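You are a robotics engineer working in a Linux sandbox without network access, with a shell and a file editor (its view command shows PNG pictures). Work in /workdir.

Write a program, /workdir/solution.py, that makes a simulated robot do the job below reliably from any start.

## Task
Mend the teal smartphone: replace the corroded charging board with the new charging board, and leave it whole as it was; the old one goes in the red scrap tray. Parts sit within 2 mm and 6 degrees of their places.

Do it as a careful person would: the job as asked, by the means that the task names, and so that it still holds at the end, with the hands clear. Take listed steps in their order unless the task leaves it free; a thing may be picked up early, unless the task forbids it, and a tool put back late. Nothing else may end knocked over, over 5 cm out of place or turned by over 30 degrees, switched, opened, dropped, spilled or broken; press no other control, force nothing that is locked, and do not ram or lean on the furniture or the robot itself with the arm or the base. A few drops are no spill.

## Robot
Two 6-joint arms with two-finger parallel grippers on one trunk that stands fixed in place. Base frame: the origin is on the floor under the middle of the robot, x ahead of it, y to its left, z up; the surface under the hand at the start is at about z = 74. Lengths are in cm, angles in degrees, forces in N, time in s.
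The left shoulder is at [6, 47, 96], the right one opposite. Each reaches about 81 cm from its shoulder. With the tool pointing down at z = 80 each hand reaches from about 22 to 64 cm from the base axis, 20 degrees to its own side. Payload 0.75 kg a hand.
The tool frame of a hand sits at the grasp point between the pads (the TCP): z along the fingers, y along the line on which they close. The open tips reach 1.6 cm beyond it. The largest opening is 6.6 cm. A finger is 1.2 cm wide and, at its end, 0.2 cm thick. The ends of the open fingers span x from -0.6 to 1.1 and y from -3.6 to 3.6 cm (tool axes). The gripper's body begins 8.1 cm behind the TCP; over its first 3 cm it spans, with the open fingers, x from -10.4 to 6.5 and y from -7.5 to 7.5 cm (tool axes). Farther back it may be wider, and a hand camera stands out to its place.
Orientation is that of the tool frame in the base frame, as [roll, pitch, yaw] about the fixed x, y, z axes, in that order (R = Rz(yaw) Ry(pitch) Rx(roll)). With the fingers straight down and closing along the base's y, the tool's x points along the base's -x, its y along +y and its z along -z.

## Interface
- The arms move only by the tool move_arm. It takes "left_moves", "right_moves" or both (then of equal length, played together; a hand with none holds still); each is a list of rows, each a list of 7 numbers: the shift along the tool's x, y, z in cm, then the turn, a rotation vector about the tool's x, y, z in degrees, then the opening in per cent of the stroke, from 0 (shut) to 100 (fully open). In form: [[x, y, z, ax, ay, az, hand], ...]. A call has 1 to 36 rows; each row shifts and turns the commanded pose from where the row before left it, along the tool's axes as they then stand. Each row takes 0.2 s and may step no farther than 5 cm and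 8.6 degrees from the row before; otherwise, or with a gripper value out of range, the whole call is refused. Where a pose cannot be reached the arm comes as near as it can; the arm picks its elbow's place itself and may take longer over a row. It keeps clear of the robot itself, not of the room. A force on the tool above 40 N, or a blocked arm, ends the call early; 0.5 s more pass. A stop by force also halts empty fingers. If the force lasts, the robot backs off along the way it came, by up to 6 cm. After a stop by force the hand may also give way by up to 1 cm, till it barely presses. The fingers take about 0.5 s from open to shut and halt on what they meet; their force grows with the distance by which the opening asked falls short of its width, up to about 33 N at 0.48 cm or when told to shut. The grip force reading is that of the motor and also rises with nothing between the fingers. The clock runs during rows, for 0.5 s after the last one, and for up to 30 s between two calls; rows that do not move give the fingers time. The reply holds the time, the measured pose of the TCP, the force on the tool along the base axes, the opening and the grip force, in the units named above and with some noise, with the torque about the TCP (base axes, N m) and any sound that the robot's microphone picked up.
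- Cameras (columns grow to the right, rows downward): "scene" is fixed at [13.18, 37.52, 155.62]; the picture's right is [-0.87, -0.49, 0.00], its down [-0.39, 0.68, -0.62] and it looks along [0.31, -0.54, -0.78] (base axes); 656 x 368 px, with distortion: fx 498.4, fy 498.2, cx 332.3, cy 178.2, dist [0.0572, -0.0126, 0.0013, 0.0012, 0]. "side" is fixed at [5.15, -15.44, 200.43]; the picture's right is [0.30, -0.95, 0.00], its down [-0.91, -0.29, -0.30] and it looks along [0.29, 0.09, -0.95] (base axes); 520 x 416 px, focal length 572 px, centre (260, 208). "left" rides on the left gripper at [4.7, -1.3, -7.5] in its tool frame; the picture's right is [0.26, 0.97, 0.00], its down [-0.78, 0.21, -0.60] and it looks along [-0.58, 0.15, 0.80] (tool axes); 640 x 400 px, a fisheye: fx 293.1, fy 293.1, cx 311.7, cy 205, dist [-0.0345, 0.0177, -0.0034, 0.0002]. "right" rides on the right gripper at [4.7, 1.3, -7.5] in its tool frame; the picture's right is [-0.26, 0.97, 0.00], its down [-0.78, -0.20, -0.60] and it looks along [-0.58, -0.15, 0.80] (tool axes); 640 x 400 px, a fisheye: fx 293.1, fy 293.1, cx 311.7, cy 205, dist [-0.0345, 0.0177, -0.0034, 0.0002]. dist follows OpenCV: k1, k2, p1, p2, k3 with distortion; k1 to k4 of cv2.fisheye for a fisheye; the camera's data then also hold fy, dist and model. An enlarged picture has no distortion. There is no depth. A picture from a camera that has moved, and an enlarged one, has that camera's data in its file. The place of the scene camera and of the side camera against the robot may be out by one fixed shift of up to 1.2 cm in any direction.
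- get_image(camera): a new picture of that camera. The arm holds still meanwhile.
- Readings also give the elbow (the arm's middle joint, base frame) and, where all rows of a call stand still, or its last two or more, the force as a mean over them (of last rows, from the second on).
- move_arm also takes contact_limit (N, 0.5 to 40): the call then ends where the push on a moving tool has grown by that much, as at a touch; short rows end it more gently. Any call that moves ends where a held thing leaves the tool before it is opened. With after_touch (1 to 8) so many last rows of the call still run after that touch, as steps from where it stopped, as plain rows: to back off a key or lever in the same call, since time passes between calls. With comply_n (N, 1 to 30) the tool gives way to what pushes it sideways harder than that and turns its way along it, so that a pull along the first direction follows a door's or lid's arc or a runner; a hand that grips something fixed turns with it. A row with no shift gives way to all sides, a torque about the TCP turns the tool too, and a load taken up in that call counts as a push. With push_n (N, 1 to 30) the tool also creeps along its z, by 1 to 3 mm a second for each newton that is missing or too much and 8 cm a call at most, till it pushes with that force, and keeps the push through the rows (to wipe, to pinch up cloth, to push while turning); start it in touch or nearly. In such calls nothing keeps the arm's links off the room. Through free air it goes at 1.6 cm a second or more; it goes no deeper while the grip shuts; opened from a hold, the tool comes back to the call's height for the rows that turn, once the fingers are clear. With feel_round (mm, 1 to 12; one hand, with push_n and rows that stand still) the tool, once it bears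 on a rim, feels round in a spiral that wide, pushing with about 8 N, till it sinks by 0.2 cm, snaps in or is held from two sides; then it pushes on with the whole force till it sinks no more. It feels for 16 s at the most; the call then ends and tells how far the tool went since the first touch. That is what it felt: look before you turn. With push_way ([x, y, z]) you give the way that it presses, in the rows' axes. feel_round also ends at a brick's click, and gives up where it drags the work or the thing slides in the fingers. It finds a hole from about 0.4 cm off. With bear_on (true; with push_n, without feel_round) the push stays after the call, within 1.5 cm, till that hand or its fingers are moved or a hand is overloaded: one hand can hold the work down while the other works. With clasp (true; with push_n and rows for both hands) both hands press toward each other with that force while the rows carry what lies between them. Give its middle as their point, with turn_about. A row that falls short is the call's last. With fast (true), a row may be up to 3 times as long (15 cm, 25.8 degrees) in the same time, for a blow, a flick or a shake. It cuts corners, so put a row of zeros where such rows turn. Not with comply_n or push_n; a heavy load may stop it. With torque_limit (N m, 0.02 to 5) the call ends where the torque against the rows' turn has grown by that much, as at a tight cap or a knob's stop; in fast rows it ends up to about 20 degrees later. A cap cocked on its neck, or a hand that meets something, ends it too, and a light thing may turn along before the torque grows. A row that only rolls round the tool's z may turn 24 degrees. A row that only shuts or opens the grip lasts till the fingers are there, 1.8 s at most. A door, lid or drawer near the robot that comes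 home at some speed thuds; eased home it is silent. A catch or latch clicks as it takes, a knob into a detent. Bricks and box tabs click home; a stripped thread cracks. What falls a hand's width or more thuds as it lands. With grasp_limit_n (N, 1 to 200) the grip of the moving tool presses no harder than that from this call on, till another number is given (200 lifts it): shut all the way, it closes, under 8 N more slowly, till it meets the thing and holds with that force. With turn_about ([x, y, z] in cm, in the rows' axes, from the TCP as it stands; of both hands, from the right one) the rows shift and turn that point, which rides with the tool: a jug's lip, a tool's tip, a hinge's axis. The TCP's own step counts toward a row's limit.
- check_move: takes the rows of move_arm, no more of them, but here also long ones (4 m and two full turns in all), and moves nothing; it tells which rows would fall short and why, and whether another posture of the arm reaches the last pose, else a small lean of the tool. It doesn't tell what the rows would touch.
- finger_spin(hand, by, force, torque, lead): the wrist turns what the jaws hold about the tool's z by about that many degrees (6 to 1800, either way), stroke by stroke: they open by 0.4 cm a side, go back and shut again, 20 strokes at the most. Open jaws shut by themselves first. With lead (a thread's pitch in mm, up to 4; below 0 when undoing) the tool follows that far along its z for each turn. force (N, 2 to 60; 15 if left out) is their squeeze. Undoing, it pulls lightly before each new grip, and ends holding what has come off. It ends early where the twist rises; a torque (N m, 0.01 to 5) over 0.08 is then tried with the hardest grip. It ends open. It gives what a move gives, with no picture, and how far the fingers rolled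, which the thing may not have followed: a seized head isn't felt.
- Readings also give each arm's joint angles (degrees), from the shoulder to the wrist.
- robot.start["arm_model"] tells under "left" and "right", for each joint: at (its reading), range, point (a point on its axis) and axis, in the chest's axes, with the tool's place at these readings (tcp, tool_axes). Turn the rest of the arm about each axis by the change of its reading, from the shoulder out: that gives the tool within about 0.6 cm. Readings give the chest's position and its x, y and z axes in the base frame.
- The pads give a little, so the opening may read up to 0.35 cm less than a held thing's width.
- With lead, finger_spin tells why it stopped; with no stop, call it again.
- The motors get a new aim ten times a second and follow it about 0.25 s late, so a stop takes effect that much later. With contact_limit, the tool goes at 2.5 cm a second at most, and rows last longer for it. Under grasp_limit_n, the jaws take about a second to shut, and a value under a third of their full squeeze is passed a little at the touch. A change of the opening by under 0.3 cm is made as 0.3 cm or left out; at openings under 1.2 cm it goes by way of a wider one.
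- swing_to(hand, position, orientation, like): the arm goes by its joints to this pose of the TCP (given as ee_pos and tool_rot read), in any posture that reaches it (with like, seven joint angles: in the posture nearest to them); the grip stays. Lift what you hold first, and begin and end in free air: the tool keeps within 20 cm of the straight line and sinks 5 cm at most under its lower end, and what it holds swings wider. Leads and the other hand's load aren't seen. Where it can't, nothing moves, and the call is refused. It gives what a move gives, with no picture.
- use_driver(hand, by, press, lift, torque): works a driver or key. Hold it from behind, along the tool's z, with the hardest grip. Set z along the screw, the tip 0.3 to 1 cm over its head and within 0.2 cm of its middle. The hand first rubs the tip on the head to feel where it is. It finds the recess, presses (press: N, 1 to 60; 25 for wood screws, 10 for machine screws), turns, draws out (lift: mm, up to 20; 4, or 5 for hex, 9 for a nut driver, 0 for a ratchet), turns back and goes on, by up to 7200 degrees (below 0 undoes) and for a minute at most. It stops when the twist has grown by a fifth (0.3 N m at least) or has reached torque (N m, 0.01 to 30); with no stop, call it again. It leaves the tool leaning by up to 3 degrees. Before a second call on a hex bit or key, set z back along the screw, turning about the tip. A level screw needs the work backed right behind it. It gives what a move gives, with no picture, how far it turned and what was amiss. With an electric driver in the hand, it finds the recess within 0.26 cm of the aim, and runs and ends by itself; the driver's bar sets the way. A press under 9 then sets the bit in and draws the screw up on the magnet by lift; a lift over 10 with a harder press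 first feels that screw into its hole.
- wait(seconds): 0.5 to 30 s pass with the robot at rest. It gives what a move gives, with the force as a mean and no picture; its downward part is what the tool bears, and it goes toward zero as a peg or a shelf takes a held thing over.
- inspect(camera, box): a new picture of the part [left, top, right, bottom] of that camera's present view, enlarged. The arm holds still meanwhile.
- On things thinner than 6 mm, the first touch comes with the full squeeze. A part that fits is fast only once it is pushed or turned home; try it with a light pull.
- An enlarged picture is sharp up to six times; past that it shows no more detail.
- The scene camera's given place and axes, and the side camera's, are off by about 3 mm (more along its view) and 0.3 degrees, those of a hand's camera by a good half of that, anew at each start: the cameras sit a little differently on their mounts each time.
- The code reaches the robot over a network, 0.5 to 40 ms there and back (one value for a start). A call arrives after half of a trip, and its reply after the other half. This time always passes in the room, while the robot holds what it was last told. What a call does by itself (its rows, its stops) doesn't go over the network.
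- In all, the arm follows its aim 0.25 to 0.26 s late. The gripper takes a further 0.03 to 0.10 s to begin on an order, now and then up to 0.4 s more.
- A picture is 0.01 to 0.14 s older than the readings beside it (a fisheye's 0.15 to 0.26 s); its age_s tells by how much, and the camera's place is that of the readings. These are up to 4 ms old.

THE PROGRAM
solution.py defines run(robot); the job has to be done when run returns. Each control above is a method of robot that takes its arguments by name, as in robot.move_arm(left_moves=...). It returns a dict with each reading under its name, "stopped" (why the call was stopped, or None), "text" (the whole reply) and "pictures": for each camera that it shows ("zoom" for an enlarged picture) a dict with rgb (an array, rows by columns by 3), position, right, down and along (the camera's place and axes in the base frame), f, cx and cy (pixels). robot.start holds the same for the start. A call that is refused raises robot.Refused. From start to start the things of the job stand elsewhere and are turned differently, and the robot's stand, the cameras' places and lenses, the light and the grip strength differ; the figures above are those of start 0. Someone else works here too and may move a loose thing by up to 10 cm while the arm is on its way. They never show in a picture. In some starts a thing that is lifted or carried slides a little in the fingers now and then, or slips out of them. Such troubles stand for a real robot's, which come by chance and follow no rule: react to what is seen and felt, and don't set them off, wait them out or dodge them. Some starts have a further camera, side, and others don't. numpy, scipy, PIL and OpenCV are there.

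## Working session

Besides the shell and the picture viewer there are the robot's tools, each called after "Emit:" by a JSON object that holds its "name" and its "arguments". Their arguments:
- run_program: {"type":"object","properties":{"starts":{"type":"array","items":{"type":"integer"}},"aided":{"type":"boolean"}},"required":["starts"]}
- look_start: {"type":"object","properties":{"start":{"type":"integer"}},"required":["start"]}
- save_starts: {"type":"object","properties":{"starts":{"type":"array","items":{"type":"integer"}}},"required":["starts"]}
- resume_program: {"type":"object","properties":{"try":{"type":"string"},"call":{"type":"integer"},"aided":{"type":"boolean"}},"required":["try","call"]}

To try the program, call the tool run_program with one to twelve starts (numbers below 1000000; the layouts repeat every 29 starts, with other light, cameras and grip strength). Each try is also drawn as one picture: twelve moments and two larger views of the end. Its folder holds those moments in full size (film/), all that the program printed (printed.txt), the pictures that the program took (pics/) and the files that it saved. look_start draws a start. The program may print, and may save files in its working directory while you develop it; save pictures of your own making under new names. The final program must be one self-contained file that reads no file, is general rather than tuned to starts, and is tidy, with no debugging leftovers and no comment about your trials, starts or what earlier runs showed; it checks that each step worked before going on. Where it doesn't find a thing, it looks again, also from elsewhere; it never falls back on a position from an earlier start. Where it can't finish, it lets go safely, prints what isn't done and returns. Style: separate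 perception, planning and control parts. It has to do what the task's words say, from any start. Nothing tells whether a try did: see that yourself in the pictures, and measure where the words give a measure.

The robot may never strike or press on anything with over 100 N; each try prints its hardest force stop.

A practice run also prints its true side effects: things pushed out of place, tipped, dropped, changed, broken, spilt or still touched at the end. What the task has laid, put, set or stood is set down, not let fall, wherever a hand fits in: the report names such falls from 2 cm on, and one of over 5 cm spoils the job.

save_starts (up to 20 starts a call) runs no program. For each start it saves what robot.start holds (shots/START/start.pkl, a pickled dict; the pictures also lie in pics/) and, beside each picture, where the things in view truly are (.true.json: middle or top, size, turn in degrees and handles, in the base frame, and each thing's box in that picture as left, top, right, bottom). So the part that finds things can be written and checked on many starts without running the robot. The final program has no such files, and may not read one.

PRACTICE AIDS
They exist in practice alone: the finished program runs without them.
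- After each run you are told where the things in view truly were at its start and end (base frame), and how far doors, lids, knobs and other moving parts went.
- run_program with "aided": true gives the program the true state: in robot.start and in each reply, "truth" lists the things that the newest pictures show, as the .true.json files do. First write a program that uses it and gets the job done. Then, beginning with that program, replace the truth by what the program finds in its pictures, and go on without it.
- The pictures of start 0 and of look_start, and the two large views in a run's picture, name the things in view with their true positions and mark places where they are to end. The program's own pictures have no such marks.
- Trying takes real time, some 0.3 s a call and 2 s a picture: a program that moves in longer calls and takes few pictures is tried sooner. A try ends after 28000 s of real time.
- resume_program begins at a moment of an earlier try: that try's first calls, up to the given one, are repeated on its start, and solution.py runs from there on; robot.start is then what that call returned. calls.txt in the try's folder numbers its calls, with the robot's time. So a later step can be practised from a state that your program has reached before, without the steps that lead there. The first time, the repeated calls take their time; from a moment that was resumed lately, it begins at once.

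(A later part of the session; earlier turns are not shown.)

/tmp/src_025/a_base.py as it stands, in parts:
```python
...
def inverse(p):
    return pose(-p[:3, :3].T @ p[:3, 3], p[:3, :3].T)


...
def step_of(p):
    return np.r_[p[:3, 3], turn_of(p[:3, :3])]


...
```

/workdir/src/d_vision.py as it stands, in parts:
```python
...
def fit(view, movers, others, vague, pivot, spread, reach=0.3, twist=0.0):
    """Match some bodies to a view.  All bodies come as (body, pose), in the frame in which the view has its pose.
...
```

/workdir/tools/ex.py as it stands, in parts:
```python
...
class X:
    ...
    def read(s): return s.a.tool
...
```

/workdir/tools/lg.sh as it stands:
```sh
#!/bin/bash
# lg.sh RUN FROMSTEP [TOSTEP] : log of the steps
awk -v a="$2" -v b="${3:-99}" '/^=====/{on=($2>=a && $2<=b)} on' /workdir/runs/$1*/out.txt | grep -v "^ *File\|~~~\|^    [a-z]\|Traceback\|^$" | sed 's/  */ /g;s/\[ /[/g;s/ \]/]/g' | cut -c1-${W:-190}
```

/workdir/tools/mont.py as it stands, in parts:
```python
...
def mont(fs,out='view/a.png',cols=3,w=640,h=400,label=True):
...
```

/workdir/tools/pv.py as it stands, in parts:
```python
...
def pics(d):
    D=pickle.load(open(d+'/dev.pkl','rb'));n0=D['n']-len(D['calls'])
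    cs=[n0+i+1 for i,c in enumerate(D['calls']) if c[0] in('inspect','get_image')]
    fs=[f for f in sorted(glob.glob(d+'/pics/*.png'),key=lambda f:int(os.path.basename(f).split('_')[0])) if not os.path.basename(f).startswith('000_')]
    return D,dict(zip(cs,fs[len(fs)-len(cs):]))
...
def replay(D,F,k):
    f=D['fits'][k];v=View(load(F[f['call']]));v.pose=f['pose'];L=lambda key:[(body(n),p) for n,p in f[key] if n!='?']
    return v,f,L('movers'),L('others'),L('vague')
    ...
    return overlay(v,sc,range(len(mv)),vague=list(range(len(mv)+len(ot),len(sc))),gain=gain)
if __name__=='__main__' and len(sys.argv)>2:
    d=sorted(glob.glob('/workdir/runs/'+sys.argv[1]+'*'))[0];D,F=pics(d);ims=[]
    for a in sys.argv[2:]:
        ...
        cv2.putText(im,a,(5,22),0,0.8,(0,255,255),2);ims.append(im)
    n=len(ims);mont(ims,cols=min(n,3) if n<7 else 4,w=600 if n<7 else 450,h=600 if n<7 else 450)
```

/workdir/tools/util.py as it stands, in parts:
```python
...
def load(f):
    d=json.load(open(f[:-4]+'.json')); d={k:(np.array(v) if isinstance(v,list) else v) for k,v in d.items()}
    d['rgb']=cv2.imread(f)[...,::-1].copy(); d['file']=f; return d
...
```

Emit:
{"name": "run_program", "arguments": {"starts": [0,2,7,11,13,20], "aided": true}}

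```text
start 0: the program ran to its end; ended at 333 s after 269 calls; force stops 0; side effects: none; picture: runs/028_start0/film.png
truly, at the start (base frame, cm): new charging board middle [43.0, 8.0, 75.3], turned -90.0 degrees; smartphone frame middle [48.8, -4.5, 76.0], turned -90.0 degrees; teal back cover middle [48.8, -4.5, 76.3], turned -90.0 degrees; scrap top [34.6, -7.0, 74.4], turned -84.0 degrees; display module middle [45.5, -31.2, 75.3], turned -90.0 degrees; red scrap tray middle [34.6, -7.0, 75.1], turned -84.0 degrees; earpiece capsule middle [45.5, -37.3, 75.3], turned -90.0 degrees; white torch lamp middle [45.5, -42.0, 75.4], turned -90.0 degrees; round loudspeaker middle [56.0, -31.2, 75.4], turned -90.0 degrees; rubber keypad middle [45.5, -48.0, 75.4], turned -90.0 degrees; grey chassis middle [58.0, -39.0, 75.7], turned -90.0 degrees; front housing middle [58.0, -48.0, 75.6], turned -90.0 degrees; smartphone leaflet middle [72.4, -6.9, 87.3], turned -93.0 degrees
truly, at the end (base frame, cm): new charging board middle [43.8, -4.5, 75.9], turned -90.0 degrees; white battery middle [28.0, 4.3, 74.2], turned -90.0 degrees; square loudspeaker middle [37.9, -18.4, 74.4], turned -90.0 degrees; charging coil middle [30.0, -33.2, 74.3], turned -179.0 degrees; smartphone frame middle [48.8, -4.5, 76.0], turned -90.0 degrees; amber link cable middle [37.4, -29.3, 74.2], turned -180.0 degrees; connector guard middle [25.9, -6.4, 74.2], turned 0.0 degrees; teal back cover middle [29.5, -23.3, 74.5], turned 1.0 degrees; corroded charging board middle [34.6, -7.2, 74.6], turned -90.0 degrees; scrap top [34.6, -7.0, 74.4], turned -84.0 degrees; earpiece capsule middle [45.5, -37.3, 75.3], turned -90.0 degrees; white torch lamp middle [45.5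, -42.0, 75.4], turned -90.0 degrees; display module middle [45.5, -31.2, 75.3], turned -90.0 degrees; rubber keypad middle [45.5, -48.0, 75.4], turned -90.0 degrees; round loudspeaker middle [56.0, -31.2, 75.4], turned -90.0 degrees; grey chassis middle [58.0, -39.0, 75.7], turned -90.0 degrees
FAILED Trouble('the link cable is not where it was')

start 2: the program ran to its end; ended at 174 s after 146 calls; force stops 0; side effects: sp battery on the floor; picture: runs/028_start2/film.png
truly, at the start (base frame, cm): new charging board middle [38.0, 13.0, 75.3], turned -90.0 degrees; smartphone frame middle [43.8, 0.5, 76.0], turned -90.0 degrees; teal back cover middle [43.8, 0.5, 76.3], turned -90.0 degrees; scrap top [48.5, 14.5, 74.4], turned -90.0 degrees; display module middle [40.5, -26.2, 75.3], turned -90.0 degrees; red scrap tray middle [48.5, 14.5, 75.1], turned -90.0 degrees; earpiece capsule middle [40.5, -32.3, 75.3], turned -90.0 degrees; round loudspeaker middle [51.0, -26.2, 75.4], turned -90.0 degrees; white torch lamp middle [40.5, -37.0, 75.4], turned -90.0 degrees; grey chassis middle [53.0, -34.0, 75.7], turned -90.0 degrees; rubber keypad middle [40.5, -43.0, 75.4], turned -90.0 degrees; smartphone leaflet middle [72.2, -1.3, 87.3], turned -91.0 degrees
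truly, at the end (base frame, cm): new charging board middle [38.0, 13.0, 75.3], turned -90.0 degrees; white battery middle [-42.8, 78.3, 0.2], turned -69.0 degrees; square loudspeaker middle [33.6, 20.2, 74.4], turned -90.0 degrees; charging coil middle [27.7, -8.7, 74.3], turned -180.0 degrees; smartphone frame middle [43.8, 0.5, 76.0], turned -90.0 degrees; amber link cable middle [42.9, -0.3, 75.9], turned -90.0 degrees; connector guard middle [26.4, 9.8, 74.2], turned 0.0 degrees; teal back cover middle [29.0, 0.4, 74.5], turned -179.0 degrees; corroded charging board middle [38.8, 0.5, 75.9], turned -89.0 degrees; scrap top [48.5, 14.5, 74.4], turned -90.0 degrees; white torch lamp middle [40.5, -37.0, 75.4], turned -90.0 degrees; earpiece capsule middle [40.5, -32.3, 75.3], turned -90.0 degrees; rubber keypad middle [40.5, -43.0, 75.4], turned -90.0 degrees; display module middle [40.5, -26.2, 75.3], turned -90.0 degrees; grey chassis middle [53.0, -34.0, 75.7], turned -90.0 degrees; round loudspeaker middle [51.0, -26.2, 75.4], turned -90.0 degrees
FAILED Trouble('there is no room on the bench for the battery')
While letting go: the left hand feels nothing under it.

start 7: the program ran to its end; ended at 593 s after 542 calls; force stops 0; side effects: none; picture: runs/028_start7/film.png
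truly, at the start (base frame, cm): new charging board middle [38.0, 8.0, 75.3], turned -90.0 degrees; smartphone frame middle [43.8, -4.5, 76.0], turned -90.0 degrees; teal back cover middle [43.8, -4.5, 76.3], turned -90.0 degrees; scrap top [48.5, 9.5, 74.4], turned -90.0 degrees; red scrap tray middle [48.5, 9.5, 75.1], turned -90.0 degrees; display module middle [40.5, -31.2, 75.3], turned -90.0 degrees; earpiece capsule middle [40.5, -37.3, 75.3], turned -90.0 degrees; round loudspeaker middle [51.0, -31.2, 75.4], turned -90.0 degrees; white torch lamp middle [40.5, -42.0, 75.4], turned -90.0 degrees; grey chassis middle [53.0, -39.0, 75.7], turned -90.0 degrees
truly, at the end (base frame, cm): new charging board middle [38.8, -4.5, 75.9], turned -90.0 degrees; white battery middle [42.9, -4.5, 76.0], turned -90.0 degrees; square loudspeaker middle [38.8, -3.0, 76.2], turned -90.0 degrees; charging coil middle [43.0, -4.5, 76.2], turned -90.0 degrees; smartphone frame middle [43.8, -4.5, 76.0], turned -90.0 degrees; connector guard middle [38.8, -5.1, 76.4], turned -90.0 degrees; teal back cover middle [43.8, -4.5, 76.3], turned -90.0 degrees; corroded charging board middle [47.5, 10.5, 74.6], turned -89.0 degrees; scrap top [48.5, 9.5, 74.4], turned -90.0 degrees; earpiece capsule middle [40.5, -37.3, 75.3], turned -90.0 degrees; white torch lamp middle [40.5, -42.0, 75.4], turned -90.0 degrees; display module middle [40.5, -31.2, 75.3], turned -90.0 degrees; rubber keypad middle [40.5, -48.0, 75.4], turned -90.0 degrees; round loudspeaker middle [51.0, -31.2, 75.4], turned -90.0 degrees; grey chassis middle [53.0, -39.0, 75.7], turned -90.0 degrees; front housing middle [53.0, -48.0, 75.6], turned -90.0 degrees

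start 11: the program ran to its end; ended at 547 s after 496 calls; force stops 0; side effects: none; picture: runs/028_start11/film.png
truly, at the start (base frame, cm): new charging board middle [43.0, 8.0, 75.3], turned -90.0 degrees; smartphone frame middle [48.8, -4.5, 76.0], turned -90.0 degrees; teal back cover middle [48.8, -4.5, 76.3], turned -90.0 degrees; scrap top [52.9, 8.0, 74.4], turned 126.0 degrees; display module middle [45.5, -31.2, 75.3], turned -90.0 degrees; earpiece capsule middle [45.5, -37.3, 75.3], turned -90.0 degrees; round loudspeaker middle [56.0, -31.2, 75.4], turned -90.0 degrees; white torch lamp middle [45.5, -42.0, 75.4], turned -90.0 degrees; red scrap tray middle [52.9, 8.0, 75.1], turned 126.0 degrees; grey chassis middle [58.0, -39.0, 75.7], turned -90.0 degrees; rubber keypad middle [45.5, -48.0, 75.4], turned -90.0 degrees; smartphone leaflet middle [73.8, -6.1, 87.3], turned -97.0 degrees; front housing middle [58.0, -48.0, 75.6], turned -90.0 degrees
truly, at the end (base frame, cm): new charging board middle [43.8, -4.5, 75.9], turned -90.0 degrees; white battery middle [47.9, -4.5, 76.0], turned -90.0 degrees; square loudspeaker middle [43.8, -2.9, 76.2], turned -90.0 degrees; charging coil middle [48.0, -4.5, 76.2], turned -90.0 degrees; smartphone frame middle [48.8, -4.5, 76.0], turned -90.0 degrees; amber link cable middle [47.8, -5.3, 75.9], turned -90.0 degrees; connector guard middle [43.8, -5.1, 76.4], turned -90.0 degrees; teal back cover middle [32.4, -4.9, 74.5], turned -90.0 degrees; corroded charging board middle [53.2, 8.9, 74.6], turned -150.0 degrees; scrap top [52.9, 8.0, 74.4], turned 126.0 degrees; earpiece capsule middle [45.5, -37.3, 75.3], turned -90.0 degrees; white torch lamp middle [45.5, -42.0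, 75.4], turned -90.0 degrees; display module middle [45.5, -31.2, 75.3], turned -90.0 degrees; rubber keypad middle [45.5, -48.0, 75.4], turned -90.0 degrees; round loudspeaker middle [56.0, -31.2, 75.4], turned -90.0 degrees; grey chassis middle [58.0, -39.0, 75.7], turned -90.0 degrees
FAILED Trouble('the holder is not to be seen')

start 13: the program ran to its end; ended at 214 s after 174 calls; force stops 0; side effects: none; picture: runs/028_start13/film.png
truly, at the start (base frame, cm): new charging board middle [38.0, 13.0, 75.3], turned -90.0 degrees; smartphone frame middle [43.8, 0.5, 76.0], turned -90.0 degrees; teal back cover middle [43.8, 0.5, 76.3], turned -90.0 degrees; scrap top [28.0, 9.1, 74.4], turned 33.0 degrees; display module middle [40.5, -26.2, 75.3], turned -90.0 degrees; red scrap tray middle [28.0, 9.1, 75.1], turned 33.0 degrees; earpiece capsule middle [40.5, -32.3, 75.3], turned -90.0 degrees; round loudspeaker middle [51.0, -26.2, 75.4], turned -90.0 degrees; white torch lamp middle [40.5, -37.0, 75.4], turned -90.0 degrees; grey chassis middle [53.0, -34.0, 75.7], turned -90.0 degrees; rubber keypad middle [40.5, -43.0, 75.4], turned -90.0 degrees; smartphone leaflet middle [71.2, -6.0, 87.3], turned -84.0 degrees; front housing middle [53.0, -43.0, 75.6], turned -90.0 degrees
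truly, at the end (base frame, cm): new charging board middle [38.0, 13.0, 75.3], turned -90.0 degrees; white battery middle [45.0, 11.2, 74.2], turned -90.0 degrees; square loudspeaker middle [26.0, 19.0, 74.4], turned -90.0 degrees; charging coil middle [50.7, 11.5, 74.3], turned -90.0 degrees; smartphone frame middle [43.8, 0.5, 76.0], turned -90.0 degrees; amber link cable middle [29.9, -16.6, 74.2], turned -91.0 degrees; connector guard middle [43.1, 17.2, 74.2], turned -1.0 degrees; teal back cover middle [29.2, -6.9, 74.5], turned 180.0 degrees; corroded charging board middle [38.8, 0.5, 75.9], turned -90.0 degrees; scrap top [28.0, 9.1, 74.4], turned 33.0 degrees; white torch lamp middle [40.5, -37.0, 75.4], turned -90.0 degrees; rubber keypad middle [40.5, -43.0, 75.4], turned -90.0 degrees; earpiece capsule middle [40.5, -32.3, 75.3], turned -90.0 degrees; display module middle [40.5, -26.2, 75.3], turned -90.0 degrees; grey chassis middle [53.0, -34.0, 75.7], turned -90.0 degrees; front housing middle [53.0, -43.0, 75.6], turned -90.0 degrees
FAILED Trouble('there is no room on the bench for the link cable')

start 20: the program ran to its end; ended at 551 s after 507 calls; force stops 0; side effects: none; picture: runs/028_start20/film.png
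truly, at the start (base frame, cm): new charging board middle [48.0, -2.0, 75.3], turned -90.0 degrees; smartphone frame middle [53.8, -14.5, 76.0], turned -90.0 degrees; teal back cover middle [53.8, -14.5, 76.3], turned -90.0 degrees; scrap top [57.2, -2.6, 74.4], turned 174.0 degrees; display module middle [50.5, -41.2, 75.3], turned -90.0 degrees; earpiece capsule middle [50.5, -47.3, 75.3], turned -90.0 degrees; round loudspeaker middle [61.0, -41.2, 75.4], turned -90.0 degrees; red scrap tray middle [57.2, -2.6, 75.1], turned 174.0 degrees; grey chassis middle [63.0, -49.0, 75.7], turned -90.0 degrees; rubber keypad middle [50.5, -58.0, 75.4], turned -90.0 degrees
truly, at the end (base frame, cm): new charging board middle [48.8, -14.5, 75.9], turned -90.0 degrees; square loudspeaker middle [48.8, -13.0, 76.2], turned -89.0 degrees; smartphone frame middle [53.8, -14.5, 76.0], turned -90.0 degrees; teal back cover middle [36.8, -14.7, 74.5], turned -91.0 degrees; corroded charging board middle [55.3, -1.0, 74.6], turned -31.0 degrees; scrap top [57.3, -2.5, 74.4], turned 174.0 degrees; display module middle [50.5, -41.2, 75.3], turned -90.0 degrees; earpiece capsule middle [50.5, -47.3, 75.3], turned -90.0 degrees; white torch lamp middle [50.5, -52.0, 75.4], turned -90.0 degrees; rubber keypad middle [50.5, -58.0, 75.4], turned -90.0 degrees; round loudspeaker middle [61.0, -41.2, 75.4], turned -90.0 degrees; grey chassis middle [63.0, -49.0, 75.7], turned -90.0 degrees; front housing middle [63.0, -58.0, 75.6], turned -90.0 degrees
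FAILED Trouble('the holder is not to be seen')
```

```bash
cd /workdir; for s in 2 13; do echo "#### $s"; grep "spot \|TROUBLE\|!!\|=====\|survey" runs/028_start$s/out.txt | grep -v "heard: pop" | sed 's/  */ /g;s/\[ /[/g;s/ \]/]/g' | cut -c1-130; done; tail -5 runs/028_start2/calls.txt | cut -c1-300
```

```text
#### 2
===== 0 look over the bench call 0 real 0 cpu 0
9 survey scrap tray 0.71 [5.12 14.37 -0.46] yaw -89.8
9 survey new board 0.73 [-0.83 12.54 -0.6] yaw 0.2
9 spot back cover [-14.75 0. -0.92] -90.0 [15]
9 spot battery [-12.5 10.25 -1.14] 0.0 [15]
9 spot charging coil [-16.25 -9.25 -1.12] -90.0 [15]
9 spot link cable [-14. 15.75 -1.15] 0.0 [20]
9 spot connector guard [-17.25 9. -1.2] 90.0 [5]
9 spot loudspeaker [-10. 19.75 -1.05] 0.0 [0]
===== 1 take out the back cover call 9 real 57 cpu 17
25 spot check back cover 5169 0 792
===== 2 take out the charging coil call 34 real 109 cpu 19
50 spot check charging coil 1522 0 2900
===== 3 take out the connector guard call 59 real 150 cpu 21
76 spot check connector guard 925 0 1073
===== 4 take out the loudspeaker call 86 real 197 cpu 22
105 spot check loudspeaker 665 0 5553
===== 5 take out the battery call 115 real 243 cpu 24
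134 spot check battery 3902 55 92
134 spot battery [-15.25 14.75 -1.14] 0.0 [15]
136 spot check battery 3955 101 283
136 TROUBLE there is no room on the bench for the battery
137 TROUBLE there is no room on the bench for the battery
138 TROUBLE there is no room on the bench for the battery
146 !! ['heard: thud'] None
#### 13
===== 0 look over the bench call 0 real 0 cpu 0
9 survey scrap tray 0.69 [-15.68 8.39 -0.28] yaw 33.2
9 survey new board 0.73 [-0.79 12.57 -0.57] yaw 0.2
9 spot back cover [-14.5 -7.5 -0.92] -90.0 [10]
9 spot battery [1. 10.75 -1.14] 0.0 [10]
9 spot charging coil [6.75 11. -1.12] 0.0 [15]
9 spot link cable [-7. 19.75 -1.15] 0.0 [20]
9 spot connector guard [-0.75 16.5 -1.2] 90.0 [5]
9 spot loudspeaker [-17.75 18.5 -1.05] 0.0 [0]
===== 1 take out the back cover call 9 real 51 cpu 21
29 spot check back cover 4724 0 790
===== 2 take out the charging coil call 38 real 107 cpu 23
52 spot check charging coil 3195 0 0
===== 3 take out the connector guard call 61 real 144 cpu 25
80 spot check connector guard 925 0 2447
===== 4 take out the loudspeaker call 89 real 198 cpu 27
106 spot check loudspeaker 665 0 4826
===== 5 take out the battery call 116 real 240 cpu 29
131 spot check battery 3938 0 0
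===== 6 take out the link cable call 141 real 279 cpu 31
157 TROUBLE there is no room on the bench for the link cable
158 TROUBLE there is no room on the bench for the link cable
159 TROUBLE there is no room on the bench for the link cable
160 spot link cable [-14. -17. -1.15] 0.0 [20]
162 spot check link cable 2974 0 822
142 167.4 s move_arm
143 168.6 s move_arm
144 169.7 s move_arm
145 171.1 s move_arm
146 173.6 s move_arm
```

```bash
cd /workdir; W=170 tools/lg.sh 028_start2 5 | grep -v "fit#.*HOLDER"; python3 - <<'E'
import pickle
D=pickle.load(open('runs/028_start2/dev.pkl','rb'))
for i,(n,k,r) in enumerate(D['calls']):
    if i>=133: print(i+1,n,len(k.get('left_moves',[])),k.get('left_moves',[[0]])[-1],r.get('left_ee_pos'),r.get('left_force'),r.get('left_finger_gap'),r.get('stopped'),[t['centre'] for t in r.get('truth',[]) if t['name']=='white battery'])
E
python3 tools/pv.py 028_start2 134 136
```

```text
===== 5 take out the battery call 115 real 243 cpu 24
123 pick battery 0.65 [-0.07 -0.16 -0.75] | l tip [-0.72 -0.18 1.56] F [5. -8. 2.] gap 5.2 off [-0.2 0.4]
125 pick battery 0.65 [-0.01 -0.08 -0.71] | l tip [-0.79 -0.11 1.51] F [2. -4. -1.] gap 5.2 off [-0.7 0.4]
128 pick battery 0.0 [0.04 0.01 -0.03] | l tip [-0.83 -0.01 0.82] F [-8. 10. -1.] gap 5.2 off [-1. 0.7]
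129 grip 15 [0.04 0.03 -0.04] | l tip [-0.83 0.01 0.84] F [0. -2. -0.] gap 4.28 off [-1. 0.6]
130 lift 0.45 [-0.02 0.09 0.16]
131 lift 1.0 [-0.05 0.14 0.71]
134 spot check battery 3902 55 92
134 spot battery [-15.25 14.75 -1.14] 0.0 [15]
136 spot check battery 3955 101 283
136 TROUBLE there is no room on the bench for the battery
137 TROUBLE there is no room on the bench for the battery
138 TROUBLE there is no room on the bench for the battery
<run_path>.Trouble: there is no room on the bench for the battery
 T battery -15.1,22.7,2.4 y1 t1 z2.1 | cable -0.9,-0.8,0.5 y0 t0 z0.3
146 !! ['heard: thud'] None
===== 5 take out the battery call 120 real 258 cpu 25
126 pick battery 0.65 [-0.04 0.07 -0.73] | r tip [-0.86 0.1 1.41] F [6. 4. 5.] gap 5.21 off [0.4 0.4]
130 pick battery 0.0 [0.14 0.03 0.1] | r tip [-1.03 0.05 0.58] F [8. 5. -3.] gap 5.21 off [-1.6 0.4]
134 pick battery 0.0 [0.18 -0.06 0.] | r tip [-1.04 -0.04 0.66] F [-1. -1. -6.] gap 5.21 off [-2.2 0.5]
135 grip 0 [0.01 -0.07 -0.23] | r tip [-0.87 -0.05 0.89] F [1. 2. 1.] gap 4.29 off [-2.1 0.7]
136 lift 0.45 [0. -0.05 0.52]
137 lift 1.0 [0.02 -0.04 0.88]
140 spot check battery 3947 0 154
145 set battery -0.19 | r tip [-13.19 -7.94 -1.1] F [3. 3. 15.] gap 4.29 off [1.7 0.]
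150 resembles battery 0.66
150 lies battery [-12.94 -7.96 -1.09] -0.61 0.16
 T battery -13.1,-8,-1.2 y-1 t0 z-1.4
===== 6 take out the link cable call 150 real 305 cpu 27
158 pick link cable 0.71 [-0.1 0.17 -0.76] | r tip [2.85 -0.63 1.35] F [-18. -12. 3.] gap 2.2 off [0.2 0.3]
162 pick link cable 0.71 [0.2 -0.01 -0.49] | r tip [2.56 -0.81 1.08] F [18. 13. -4.] gap 2.2 off [-1.3 0.3]
164 pick link cable 0.0 [0.13 0. -0.03] | r tip [2.63 -0.8 0.61] F [8. 6. 10.] gap 2.17 off [0.8 0.]
165 grip 10 [0.08 0.03 -0.04] | r tip [2.67 -0.77 0.63] F [-2. 0. 7.] gap 1.29 off [0.8 -0.]
166 lift 0.45 [-0.01 -0.03 0.07]
167 !! ['heard: pop'] None
167 lift 1.0 [-0.09 -0.15 0.58]
168 lift 2.0 [0.05 -0.08 1.65]
170 spot check link cable 2798 0 0
171 !! ['stopped in row 2 (right hand): the held thing left the tool; the commanded pose is now the measured one'] stopped in row 2 (right hand): the held thing left the 
171 TROUBLE the right arm stopped: stopped in row 2 (right hand): the held thing left the tool; the commanded pose is now the measured one
175 search link cable 0.86 [-19.4 9.34 -1.7] yaw 0.7
 T cable -20.5,8.3,-1.2 y0 t0 z-1.4
===== 7 put the corroded board in the scrap tray call 175 real 349 cpu 31
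181 pick corroded board 0.68 [-0.05 0.1 -0.77] | r tip [-5.19 -1.93 1.32] F [5. 5. 3.] gap 1.52 off [0.2 0.6]
183 pick corroded board 0.0 [-0.01 0.06 0.] | r tip [-5.24 -1.97 0.55] F [5. 3. 5.] gap 1.52 off [0.7 0.4]
184 grip 0 [-0.05 0.01 0.07] | r tip [-5.19 -2.01 0.48] F [-1. -2. 7.] gap 0.65 off [0.7 0.3]
185 lift 0.45 [-0.01 0.02 0.64]
192 set corroded board -0.18 | r tip [2.98 12.26 -0.69] F [-23. -17. 10.] gap 0.65 off [1. 0.8]
197 resembles corroded board 0.74
197 lies corroded board [1.3 13.41 -0.74] 58.29 0.53
 T tray 3.5,12,-0.3 y264 t0 z-1.4 | old 1.5,13.5,-0.8 y59 t0 z-1.0
===== 8 fit the new board call 197 real 390 cpu 33
199 resembles new board 0.8
203 resembles new board 0.73
203 pick new board 0.68 [0. 0.07 -0.71] | r tip [-5.91 10.74 1.03] F [-0. 2. 3.] gap 2.24 off [0.3 0.]
207 touch -0.06 | r tip [-5.82 10.68 0.21] F [-18. -22. 10.] gap 2.2 off [1.2 0.6]
209 eased 0.49 [-0.18 0.03 -0.44] | r tip [-5.59 10.77 0.71] F [-8. -9. -5.] gap 2.24 off [-1.8 1.1]
210 grip 15 [-0.27 0.05 -0.66] | r tip [-5.49 10.79 0.92] F [-9. -10. -4.] gap 0.0 off [-1.7 1.4]
211 TROUBLE the fingers did not close on the new board
214 resembles new board 0.77
217 resembles new board 0.73
217 pick new board 0.68 [-0.08 0.03 -0.7] | r tip [-5.75 10.8 1.01] F [10. 12. 0.] gap 2.09 off [-0.4 0.5]
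219 touch -0.02 | r tip [-5.84 10.69 0.24] F [-8. -10. 7.] gap 2.13 off [1.1 0.5]
221 eased 0.01 [0.13 -0.05 0.05] | r tip [-5.96 10.67 0.25] F [7. 7. -7.] gap 2.09 off [-2. 0.8]
222 grip 15 [0.07 -0.02 -0.09] | r tip [-5.9 10.69 0.38] F [-1. -3. -2.] gap 0.65 off [-1.9 0.7]
223 lift 0.45 [0.03 0.08 0.72]
226 seat new board [-0.1 -0.01 1.29] 0.11 [0.19 -0.04 -0.16 0.83 0.93 0.22]
229 seat new board [-0.3 -0.1 0.57] 0.33 [0.19 -0.03 -0.16 0.96 1. 0.3]
235 seat new board [-0.11 -0.02 0.44] 0.13 [0.2 -0.03 -0.16 1.07 1.08 0.35]
241 seat new board [0.04 0.05 0.47] 0.07 [0.19 -0.03 -0.16 1.12 1.15 0.32]
247 seat new board [-0.01 -0.09 0.22] 0.1 [0.2 -0.03 -0.16 1.16 1.15 0.33]
249 seat new board [-0.04 -0.04 0.25] 0.06 [0.2 -0.03 -0.17 1.22 1.16 0.36]
253 fit#163 NEW_BOARD r0.4 0.55/336 [0.1 -0.01 0.01] [-0.1 0.2 -0.6] 0.1s
253 check new board True [0.09 0.01 0.01] 0.13 0.02
 T new -5.1,0,0.7 y-1 t12 z0.3
===== 9 fit the link cable call 253 real 479 cpu 38
256 resembles link cable 0.92
261 resembles link cable 0.88
261 pick link cable 0.71 [-0.01 0.19 -0.61] | r tip [-16.85 8.59 -0.51] F [-2. -2. -7.] gap 2.81 off [-1.2 -0.3]
263 resembles link cable 0.86
263 pick link cable 0.71 [-0. 0.09 -0.66] | r tip [-16.87 8.47 -0.46] F [8. 13. -8.] gap 2.81 off [-1.4 -0.]
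266 touch 0.55 | r tip [-16.73 8.55 -0.77] F [-11. -15. 15.] gap 2.77 off [1.9 0.2]
268 fit#167 CABLE r0.3 0.57/195 [-0.07 -0.03 -0.] [-0. -0. -0.] 0.0s
268 eased 0.02 [-0.54 0.16 0.18] | r tip [-16.75 8.58 -0.75] F [8. 11. -6.] gap 2.77 off [-1.2 0.1]
273 touch -0.09 | r tip [-17.38 8.19 -0.87] F [-5. -7. 13.] gap 2.77 off [1.8 0.1]
275 fit#168 CABLE r0.3 0.51/215 [-0.03 -0.01 -0.] [-0. 0. -0.1] 0.1s
275 eased -0.01 [0.15 -0.19 0.21] | r tip [-17.41 8.21 -0.87] F [7. 14. -7.] gap 2.81 off [-1.2 -0.]
276 grip 10 [0.11 -0.21 0.16] | r tip [-17.37 8.18 -0.82] F [7. 13. -5.] gap 0.0 off [-1.1 -0.1]
277 TROUBLE the fingers did not close on the link cable
280 resembles link cable 0.69
280 TROUBLE the link cable is not where it was
284 search link cable 0.85 [-19.38 8.94 -1.7] yaw -3.1
287 resembles link cable 0.9
290 resembles link cable 0.86
290 pick link cable 0.71 [-0.02 0.09 -0.67] | r tip [-16.86 8.16 -0.45] F [-0. 2. 5.] gap 2.81 off [0.6 0.8]
293 touch 0.49 | r tip [-16.75 8.24 -0.82] F [-2. -3. 14.] gap 2.77 off [2. 0.5]
295 fit#176 CABLE r0.3 0.58/197 [-0.06 -0.03 -0.] [-0. -0. 0.] 0.1s
295 eased 0.0 [-0.54 0.15 0.19] | r tip [-16.72 8.24 -0.82] F [8. 12. -4.] gap 2.81 off [-1.1 0.5]
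299 touch -0.54 | r tip [-17.39 7.88 -1.38] F [-9. -12. 16.] gap 2.77 off [1.9 0.7]
301 eased -0.0 [0.62 -0.18 0.21] | r tip [-17.43 7.89 -1.38] F [4. 6. -5.] gap 2.81 off [-1.2 0.6]
304 touch -0.01 | r tip [-16.76 7.86 -1.38] F [-4. -4. 13.] gap 2.81 off [1.7 0.4]
306 eased -0.01 [-0.05 -0.18 0.2] | r tip [-16.81 7.86 -1.39] F [12. 20. -7.] gap 2.81 off [-1.1 0.3]
307 grip 10 [-0.13 -0.21 0.18] | r tip [-16.73 7.82 -1.36] F [7. 14. -1.] gap 1.29 off [-1.1 0.2]
308 lift 0.45 [-0.06 -0.2 0.25]
309 lift 1.0 [-0.13 -0.34 0.6]
313 seat link cable [-0.2 0.4 1.25] 0.55 [-0.02 0.01 0.18 -0.36 -0.64 -1.9]
316 seat link cable [-0.06 0.02 0.66] 0.06 [-0.01 0.01 0.18 -0.36 -0.64 -1.87]
318 seat link cable [0.02 0.01 0.25] 0.03 [-0.01 0.01 0.18 -0.37 -0.65 -1.89]
322 check link cable True [0.07 -0.01 0.] 0.08 0.0
 T spk -15.4,9.9,-1 y7 t0 z-1.4 | cable -1,-0.8,0.7 y0 t0 z0.4
326 fit#197 FRAME r0.1 0.56/613 [-0.04 0. 0.] [0. 0. 0.1] 0.1s
329 press 0 [-0.2 -0.04 0.08] | r tip [-1.16 -0.84 0.46] F [-2. -2. 8.] gap 0.0 off [1. 0.6]
330 !! ['heard: snap'] None
330 bear 1.5 | r tip [-1.16 -0.87 0.36] F [-6. -4. 14.] gap 0.0 off [1.6 1.3]
330 pressed [-0.2 -0.07 -0.02]
333 check link cable True [-0.03 0. 0.] 0.04 0.01
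 T new -5,0,0.5 y0 t0 z0.3 | cable -1,-0.8,0.5 y0 t0 z0.3
===== 10 fit the battery call 333 real 600 cpu 44
336 resembles battery 0.66
339 resembles battery 0.59
339 pick battery 0.65 [0.07 -0.05 -0.52] | r tip [-13.16 -7.96 -0.63] F [-5. -3. 6.] gap 5.78 off [0.7 0.2]
342 touch 0.01 | r tip [-13.12 -7.97 -1.4] F [3. 1. 15.] gap 5.78 off [1.7 0.3]
344 eased 0.03 [0.07 -0.02 0.23] | r tip [-13.13 -7.95 -1.37] F [6. 4. -8.] gap 5.78 off [-1.2 0.2]
345 grip 0 [0.07 -0.05 0.22] | r tip [-13.14 -7.97 -1.36] F [5. 3. -1.] gap 4.29 off [-1.1 0.2]
346 lift 0.45 [-0.17 -0.13 0.28]
347 lift 1.0 [-0.14 -0.1 0.79]
350 seat battery [-0.31 -0.18 1.33] 0.37 [0.06 0. 0.24 -0.34 -0.3 -0.13]
353 seat battery [0.02 0.08 0.75] 0.08 [0.06 0. 0.25 -0.35 -0.4 -0.13]
359 seat battery [0. 0.04 0.36] 0.04 [0.06 0. 0.25 -0.33 -0.46 -0.11]
363 check battery True [-0.02 0.03 0.] 0.04 0.02
 T battery -0.9,0,0.6 y0 t0 z0.4
===== 11 fit the loudspeaker call 363 real 648 cpu 47
366 resembles loudspeaker 0.76
369 resembles loudspeaker 0.72
369 pick loudspeaker 0.8 [-0.04 -0. -0.71] | r tip [-15.4 10.08 -0.39] F [4. 4. -4.] gap 2.89 off [-0.7 -0.3]
371 touch -0.07 | r tip [-15.45 10.04 -1.47] F [-1. -4. 11.] gap 2.89 off [1.7 -0.2]
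373 eased -0.0 [0.1 -0.04 0.3] | r tip [-15.53 9.99 -1.47] F [16. 22. -7.] gap 2.89 off [-1.1 -0.5]
374 grip 0 [0.08 0. 0.27] | r tip [-15.52 10.03 -1.44] F [7. 10. -0.] gap 1.41 off [-1. -0.6]
375 lift 0.45 [-0.14 -0.18 0.2]
376 lift 1.0 [-0.12 -0.19 0.74]
379 fit#226 FRAME r0.1 0.61/401 [-0.01 -0. 0.] [-0. -0. 0.] 0.1s
379 seat loudspeaker [-0.05 -0.04 0.98] 0.07 [0.13 0.01 0.27 -0. -0.05 -0.21]
381 seat loudspeaker [0.07 0.06 0.66] 0.09 [0.13 0.01 0.27 -0. -0.04 -0.23]
387 seat loudspeaker [-0.07 -0.02 0.18] 0.07 [0.13 0.01 0.27 -0.01 -0.03 -0.19]
390 seat loudspeaker [-0. -0.02 0.23] 0.03 [0.12 0.01 0.27 -0.01 -0.03 -0.23]
394 check loudspeaker True [0.03 -0. 0.] 0.04 0.0
 T spk -5,1.5,0.8 y1 t0 z0.4
===== 12 fit the connector guard call 394 real 695 cpu 49
397 resembles connector guard 0.49
400 resembles connector guard 0.4
400 pick connector guard 0.73 [-0.05 0.07 -0.79] | r tip [-17.79 -6.52 -0.53] F [2. 1. 4.] gap 3.08 off [0.7 0.2]
403 touch 0.08 | r tip [-17.92 -6.63 -1.32] F [-5. -5. 16.] gap 3.08 off [1.8 0.3]
405 eased -0.02 [0.08 -0.05 0.1] | r tip [-17.93 -6.66 -1.34] F [-2. -2. -6.] gap 3.08 off [-1.1 0.1]
406 grip 0 [0.01 -0.09 0.06] | r tip [-17.87 -6.71 -1.3] F [-1. 1. -0.] gap 1.6 off [-1.1 0.1]
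407 lift 0.45 [-0.03 -0.14 0.42]
408 lift 1.0 [0.01 -0.15 1.12]
411 seat connector guard [-0.26 -0.35 1.18] 0.44 [0.1 0.01 0.06 0. 0.12 -0.25]
413 fit#253 FRAME r0.1 0.61/511 [0. -0. -0.] [0. 0. -0.] 0.1s
413 seat connector guard [0.06 -0.12 0.52] 0.15 [0.1 0. 0.06 0.01 0.09 -0.31]
419 fit#257 FRAME r0.1 0.60/489 [0. -0. -0.] [0. 0. -0.] 0.1s
419 seat connector guard [-0.05 -0.02 0.18] 0.05 [0.1 0. 0.06 0.01 0.07 -0.35]
423 fit#261 FRAME r0.1 0.59/623 [0. -0. -0.] [0. -0. -0.] 0.1s
423 check connector guard True [-0.02 -0.03 0.] 0.04 0.0
 T guard -5,-0.6,1.1 y0 t0 z0.9
426 fit#265 FRAME r0.1 0.55/334 [-0.01 0.01 0.] [0. 0. -0.] 0.1s
432 press 0 [-0.05 -0.15 -0.] | r tip [-5.04 -0.73 1.2] F [-1. -0. 12.] gap 0.0 off [1.7 0.5]
433 !! ['heard: snap'] None
433 bear 1.5 | r tip [-5.03 -0.75 1.11] F [-5. -4. 16.] gap 0.0 off [2.1 1.1]
433 pressed [-0.04 -0.17 -0.09]
436 check connector guard True [-0.02 0.02 -0.] 0.03 0.0
 T guard -5,-0.6,1 y0 t0 z0.8
===== 13 fit the charging coil call 436 real 765 cpu 52
439 resembles charging coil 0.88
443 resembles charging coil 0.85
443 pick charging coil 0.78 [-0.06 0.29 -0.83] | r tip [-12.27 8.15 -0.4] F [-9. -10. 1.] gap 6.57 off [-0. 0.1]
445 resembles charging coil 0.85
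445 pick charging coil 0.78 [0.02 0.08 -0.86] | r tip [-12.39 7.93 -0.36] F [0. 0. -4.] gap 6.57 off [-1.1 0.4]
449 touch -0.03 | r tip [-12.46 7.78 -1.44] F [-5. -5. 14.] gap 6.54 off [1.9 -0.]
451 eased 0.06 [0.12 -0.03 0.13] | r tip [-12.44 7.88 -1.37] F [-6. -8. -4.] gap 6.57 off [-1.3 0.2]
452 grip 5 [-0.01 0.03 -0.04] | r tip [-12.31 7.94 -1.21] F [-4. -6. 1.] gap 4.98 off [-1.3 0.5]
453 lift 0.45 [-0.08 0.03 0.29]
454 lift 1.0 [0.01 0.12 0.91]
457 seat charging coil [-0.41 -0.06 1.61] 0.42 [0.06 0.01 -0.02 -0.23 0.52 -0.12]
460 seat charging coil [-0.2 -0.04 0.79] 0.2 [0.06 0. -0.01 -0.29 0.5 -0.14]
465 seat charging coil [-0.02 -0. 0.54] 0.03 [0.06 0. -0. -0.24 0.61 -0.2]
469 check charging coil True [-0.04 0.02 0.] 0.05 0.02
 T coil -0.8,0,0.8 y0 t0 z0.6
===== 14 fit the back cover call 469 real 814 cpu 54
472 resembles back cover 0.83
475 resembles back cover 0.8
475 pick back cover 1.17 [0.08 -0.03 -0.99] | r tip [-18.76 -0.41 -0.31] F [-1. -1. 6.] gap 6.57 off [0.7 0.4]
478 touch 0.04 | r tip [-18.79 -0.41 -1.45] F [-7. -11. 14.] gap 6.57 off [1.9 0.1]
480 eased -0.0 [0.16 -0.03 0.19] | r tip [-18.9 -0.35 -1.45] F [6. 5. -6.] gap 6.57 off [-1.1 0.1]
481 grip 0 [0.11 -0.03 0.18] | r tip [-18.86 -0.35 -1.44] F [7. 7. 0.] gap 5.74 off [-1.1 0.1]
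482 lift 0.45 [-0.12 0.06 0.42]
483 lift 1.0 [-0.18 -0.05 0.99]
486 TROUBLE the holder is not to be seen
489 TROUBLE the holder is not to be seen
492 TROUBLE the holder is not to be seen
<run_path>.Trouble: the holder is not to be seen
 T cover 0.2,0.1,3 y0 t0 z2.5
493 spot back cover [-17. 0. -0.92] 0.0 [0]
495 spot check back cover 6545 0 0
500 set back cover -0.03 | r tip [-18.72 -0.13 -1.41] F [-0. 2. 14.] gap 5.74 off [1.6 0.4]
505 resembles back cover 0.83
505 lies back cover [-17.03 -0.09 -0.95] -0.43 0.51
134 get_image 0 [0] None None None None [[31.3, 18.8, 77.7]]
135 move_arm 4 [0.0, 0.0, 0.0, 0.0, 0.0, 0.0, 0.0] [28.48, 23.14, 79.55] [7.7, -12.6, -7.7] 4.28 None [[28.6, 23.3, 77.7]]
136 get_image 0 [0] None None None None [[28.6, 23.3, 77.7]]
137 move_arm 1 [-0.37, -0.44, -0.21, 0.31, -0.3, -0.19, 0.0] [28.55, 23.1, 79.66] [0.6, -0.1, -11.4] 4.28 None [[28.7, 23.3, 77.8]]
138 move_arm 1 [0.46, 0.43, 0.57, -0.84, 0.48, 0.28, 0.0] [28.56, 23.03, 79.66] [3.9, -5.8, -1.3] 4.28 None [[28.7, 23.2, 77.8]]
139 move_arm 1 [-0.06, -0.12, -0.12, 0.34, -0.2, -0.03, 0.0] [28.6, 23.04, 79.67] [3.5, -7.2, -3.9] 4.28 None [[28.8, 23.2, 77.8]]
140 move_arm 3 [0.1, 0.09, 0.17, -0.29, 0.16, 0.07, 0.0] [28.46, 23.25, 79.12] [-3.5, 4.1, 4.1] 4.28 None [[28.6, 23.4, 77.2]]
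141 move_arm 3 [0.1, 0.1, 0.17, -0.29, 0.16, 0.07, 0.0] [28.33, 23.48, 78.64] [-1.8, 1.1, 5.0] 4.28 None [[28.4, 23.7, 76.8]]
142 move_arm 3 [0.1, 0.09, 0.17, -0.29, 0.16, 0.07, 0.0] [28.2, 23.73, 78.23] [-2.1, 2.2, 3.7] 4.28 None [[28.3, 24.0, 76.3]]
143 move_arm 3 [0.1, 0.09, 0.17, -0.29, 0.17, 0.07, 0.0] [28.06, 23.97, 77.78] [-3.3, 4.1, 3.1] 4.28 None [[28.1, 24.2, 75.9]]
144 move_arm 3 [0.09, 0.1, 0.17, -0.29, 0.17, 0.07, 0.0] [27.96, 24.13, 77.38] [-0.1, 0.1, 3.7] 4.28 None [[28.0, 24.4, 75.5]]
145 move_arm 4 [-0.46, 0.04, -1.9, 0.23, 0.47, 0.18, 0.0] [27.88, 24.14, 85.33] [-1.4, 0.8, -12.7] 4.28 None [[27.9, 24.4, 83.4]]
146 move_arm 10 [0.0, 0.0, 0.0, 0.0, 0.0, 0.0, 100.0] [35.85, 37.38, 96.05] [-13.9, 3.4, -4.6] 6.56 None [[-42.8, 78.3, 0.2]]
```

View /workdir/view/a.png

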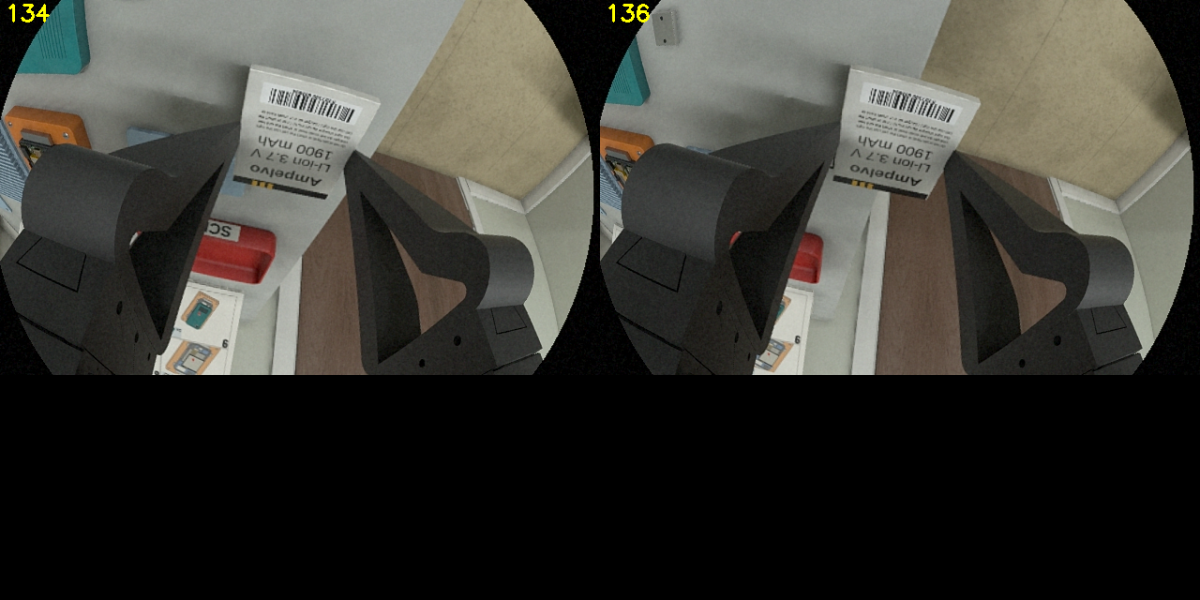

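```bash
cd /workdir; sed -i 's#/workdir/runs/$1\*/out.txt#/workdir/runs/$1/out.txt#' tools/lg.sh; sed -i "s#d=sorted(glob.glob('/workdir/runs/'+sys.argv\[1\]+'\*'))\[0\]#d='/workdir/runs/'+sys.argv[1]#" tools/pv.py; python3 - <<'E'
s=open('tools/pv.py').read()
s=s.replace("n=len(ims);mont(ims,cols=min(n,3) if n<7 else 4,w=600 if n<7 else 450,h=600 if n<7 else 450)",
"""n=len(ims);w=600 if n<7 else 450;c=min(n,3) if n<7 else 4
    ims=[cv2.resize(i,(w,int(w*i.shape[0]/i.shape[1])),interpolation=cv2.INTER_AREA) for i in ims];h=max(i.shape[0] for i in ims)
    ims=[np.pad(i,((0,h-i.shape[0]),(0,0),(0,0))) for i in ims];ims+=[ims[0]*0]*(-n%c)
    cv2.imwrite('/workdir/view/a.png',np.concatenate([np.concatenate(ims[i:i+c],1) for i in range(0,len(ims),c)],0))""")
open('tools/pv.py','w').write(s)
E
W=150 tools/lg.sh 028_start0 9 | grep -v "fit#.*HOLDER" | head -30; python3 - <<'E'
import pickle,numpy as np
for s in(7,11,20):
    D=pickle.load(open(f'runs/028_start{s}/dev.pkl','rb'))
    for i,f in enumerate(D['fits']):
        if any(n=='COVER' for n,_ in f['vague']) and f['movers'][0][0] in('HOLDER','FRAME'): print(s,i,f['call'],f['movers'][0][0],f['reach'],round(f['support'],2),f['count'])
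E
```

```text
===== 9 fit the link cable call 243 real 465 cpu 38
246 resembles link cable 0.79
246 TROUBLE the link cable is not where it was
250 search link cable 0.86 [-10.49 -25.86 -1.7] yaw -90.1
253 resembles link cable 0.9
256 fit#159 CABLE r0.3 0.41/211 [-0.07 0. -0.] [-0. 0. -0.1] 0.0s
256 resembles link cable 0.9
256 TROUBLE the link cable is not where it was
260 search link cable 0.85 [-10.51 -25.84 -1.7] yaw -90.0
263 resembles link cable 0.91
266 fit#165 CABLE r0.3 0.41/212 [-0.09 -0.02 -0.] [-0. 0. -0.1] 0.1s
266 resembles link cable 0.88
266 TROUBLE the link cable is not where it was
FAILED ) else step(*args)
<run_path>.Trouble: the link cable is not where it was
7 281 508 HOLDER 0.3 0.89 105
7 282 508 HOLDER 0.75 0.89 105
7 283 511 HOLDER 0.7 0.76 120
7 284 511 HOLDER 1.75 0.79 123
7 285 511 HOLDER 0.15 0.72 330
7 286 511 FRAME 0.15 0.0 0
7 288 514 HOLDER 0.3 0.79 196
7 289 514 HOLDER 0.15 0.79 488
7 290 514 FRAME 0.15 0.0 0
7 292 520 HOLDER 0.3 0.82 199
7 293 520 HOLDER 0.15 0.8 489
7 294 520 FRAME 0.15 0.0 0
7 296 524 HOLDER 0.7 0.8 215
7 297 524 HOLDER 0.15 0.79 554
7 298 524 FRAME 0.15 0.0 0
7 303 539 HOLDER 0.7 0.96 182
7 304 539 HOLDER 0.15 0.94 424
7 305 539 FRAME 0.15 0.0 0
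11 285 475 HOLDER 0.3 0.74 106
11 286 475 HOLDER 0.75 0.74 106
11 287 478 HOLDER 0.3 0.64 100
11 288 478 HOLDER 0.75 0.64 100
11 289 481 HOLDER 0.3 0.67 101
11 290 481 HOLDER 0.75 0.67 101
20 293 486 HOLDER 0.3 0.98 106
20 294 486 HOLDER 0.75 0.98 107
20 295 489 HOLDER 0.3 0.83 119
20 296 489 HOLDER 0.75 0.83 119
20 297 492 HOLDER 0.3 0.84 113
20 298 492 HOLDER 0.75 0.84 113
```

```bash
cd /workdir; W=150 tools/lg.sh 028_start0 6 6 | grep -v "fit#.*HOLDER" | tail -6; python3 tools/pv.py 028_start0 f158 f159 f165; cat > /tmp/q.py <<'E'
exec(open('/workdir/tools/pv.py').read().split("if __name__")[0])
D,F=pics('runs/028_start0')
for k in(152,158,159,165):
    v,f,mv,ot,vg=replay(D,F,k)
    print(k,mv[0][1][:3,3],f['reach'],f['support'],f['count'])
    for sp in([f['reach']]*2+[0.3,1,1,3],[f['reach']]*2+[0.5,3,3,3]):
        r=fit(v,mv,ot,vg,f['pivot'],sp,max(f['reach'],0.5),f['twist']);print('   ',r.support,step_of(inverse(f['pivot'])@r.motion@f['pivot']))
E
python3 /tmp/q.py
```

```text
146 lift 1.0 [-0.01 -0.01 0.91]
149 spot check link cable 2970 0 1201
154 set link cable -0.46 | r tip [-11.32 -28.44 -1.44] F [-2. -2. 15.] gap 1.29 off [1.6 0.2]
159 resembles link cable 0.92
159 lies link cable [-11.16 -24.69 -1.15] -89.92 0.02
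 T cable -11.4,-24.8,-1.2 y-90 t0 z-1.4
152 [-0.009 -0.005  0.001] 0.4 0.888235294117647 340
    0.8794117647058823 [ 0.027  0.001  0.036  0.082  0.123 -0.138]
    0.8911764705882353 [ 0.027  0.     0.039  0.224  0.468 -0.062]
158 [-10.488 -25.862  -1.701] 1.0 0.5139664804469274 179
    0.8342541436464088 [-0.574  0.051 -0.149  0.     0.053  0.364]
    0.8681318681318682 [-0.524  0.051 -0.15   0.091  1.053  0.215]
159 [-10.409 -25.178  -1.702] 0.3 0.4075829383886256 211
    0.8732394366197183 [ 0.057 -0.03  -0.138 -0.027 -0.088 -0.012]
    0.9461883408071748 [ 0.54  -0.153 -0.668  0.103 -0.349 -0.085]
165 [-10.407 -25.204  -1.701] 0.3 0.4056603773584906 212
    0.8738317757009346 [ 0.046 -0.05  -0.148 -0.029 -0.085 -0.011]
    0.8790697674418605 [ 0.047 -0.051 -0.158 -0.246 -0.261  0.009]
```

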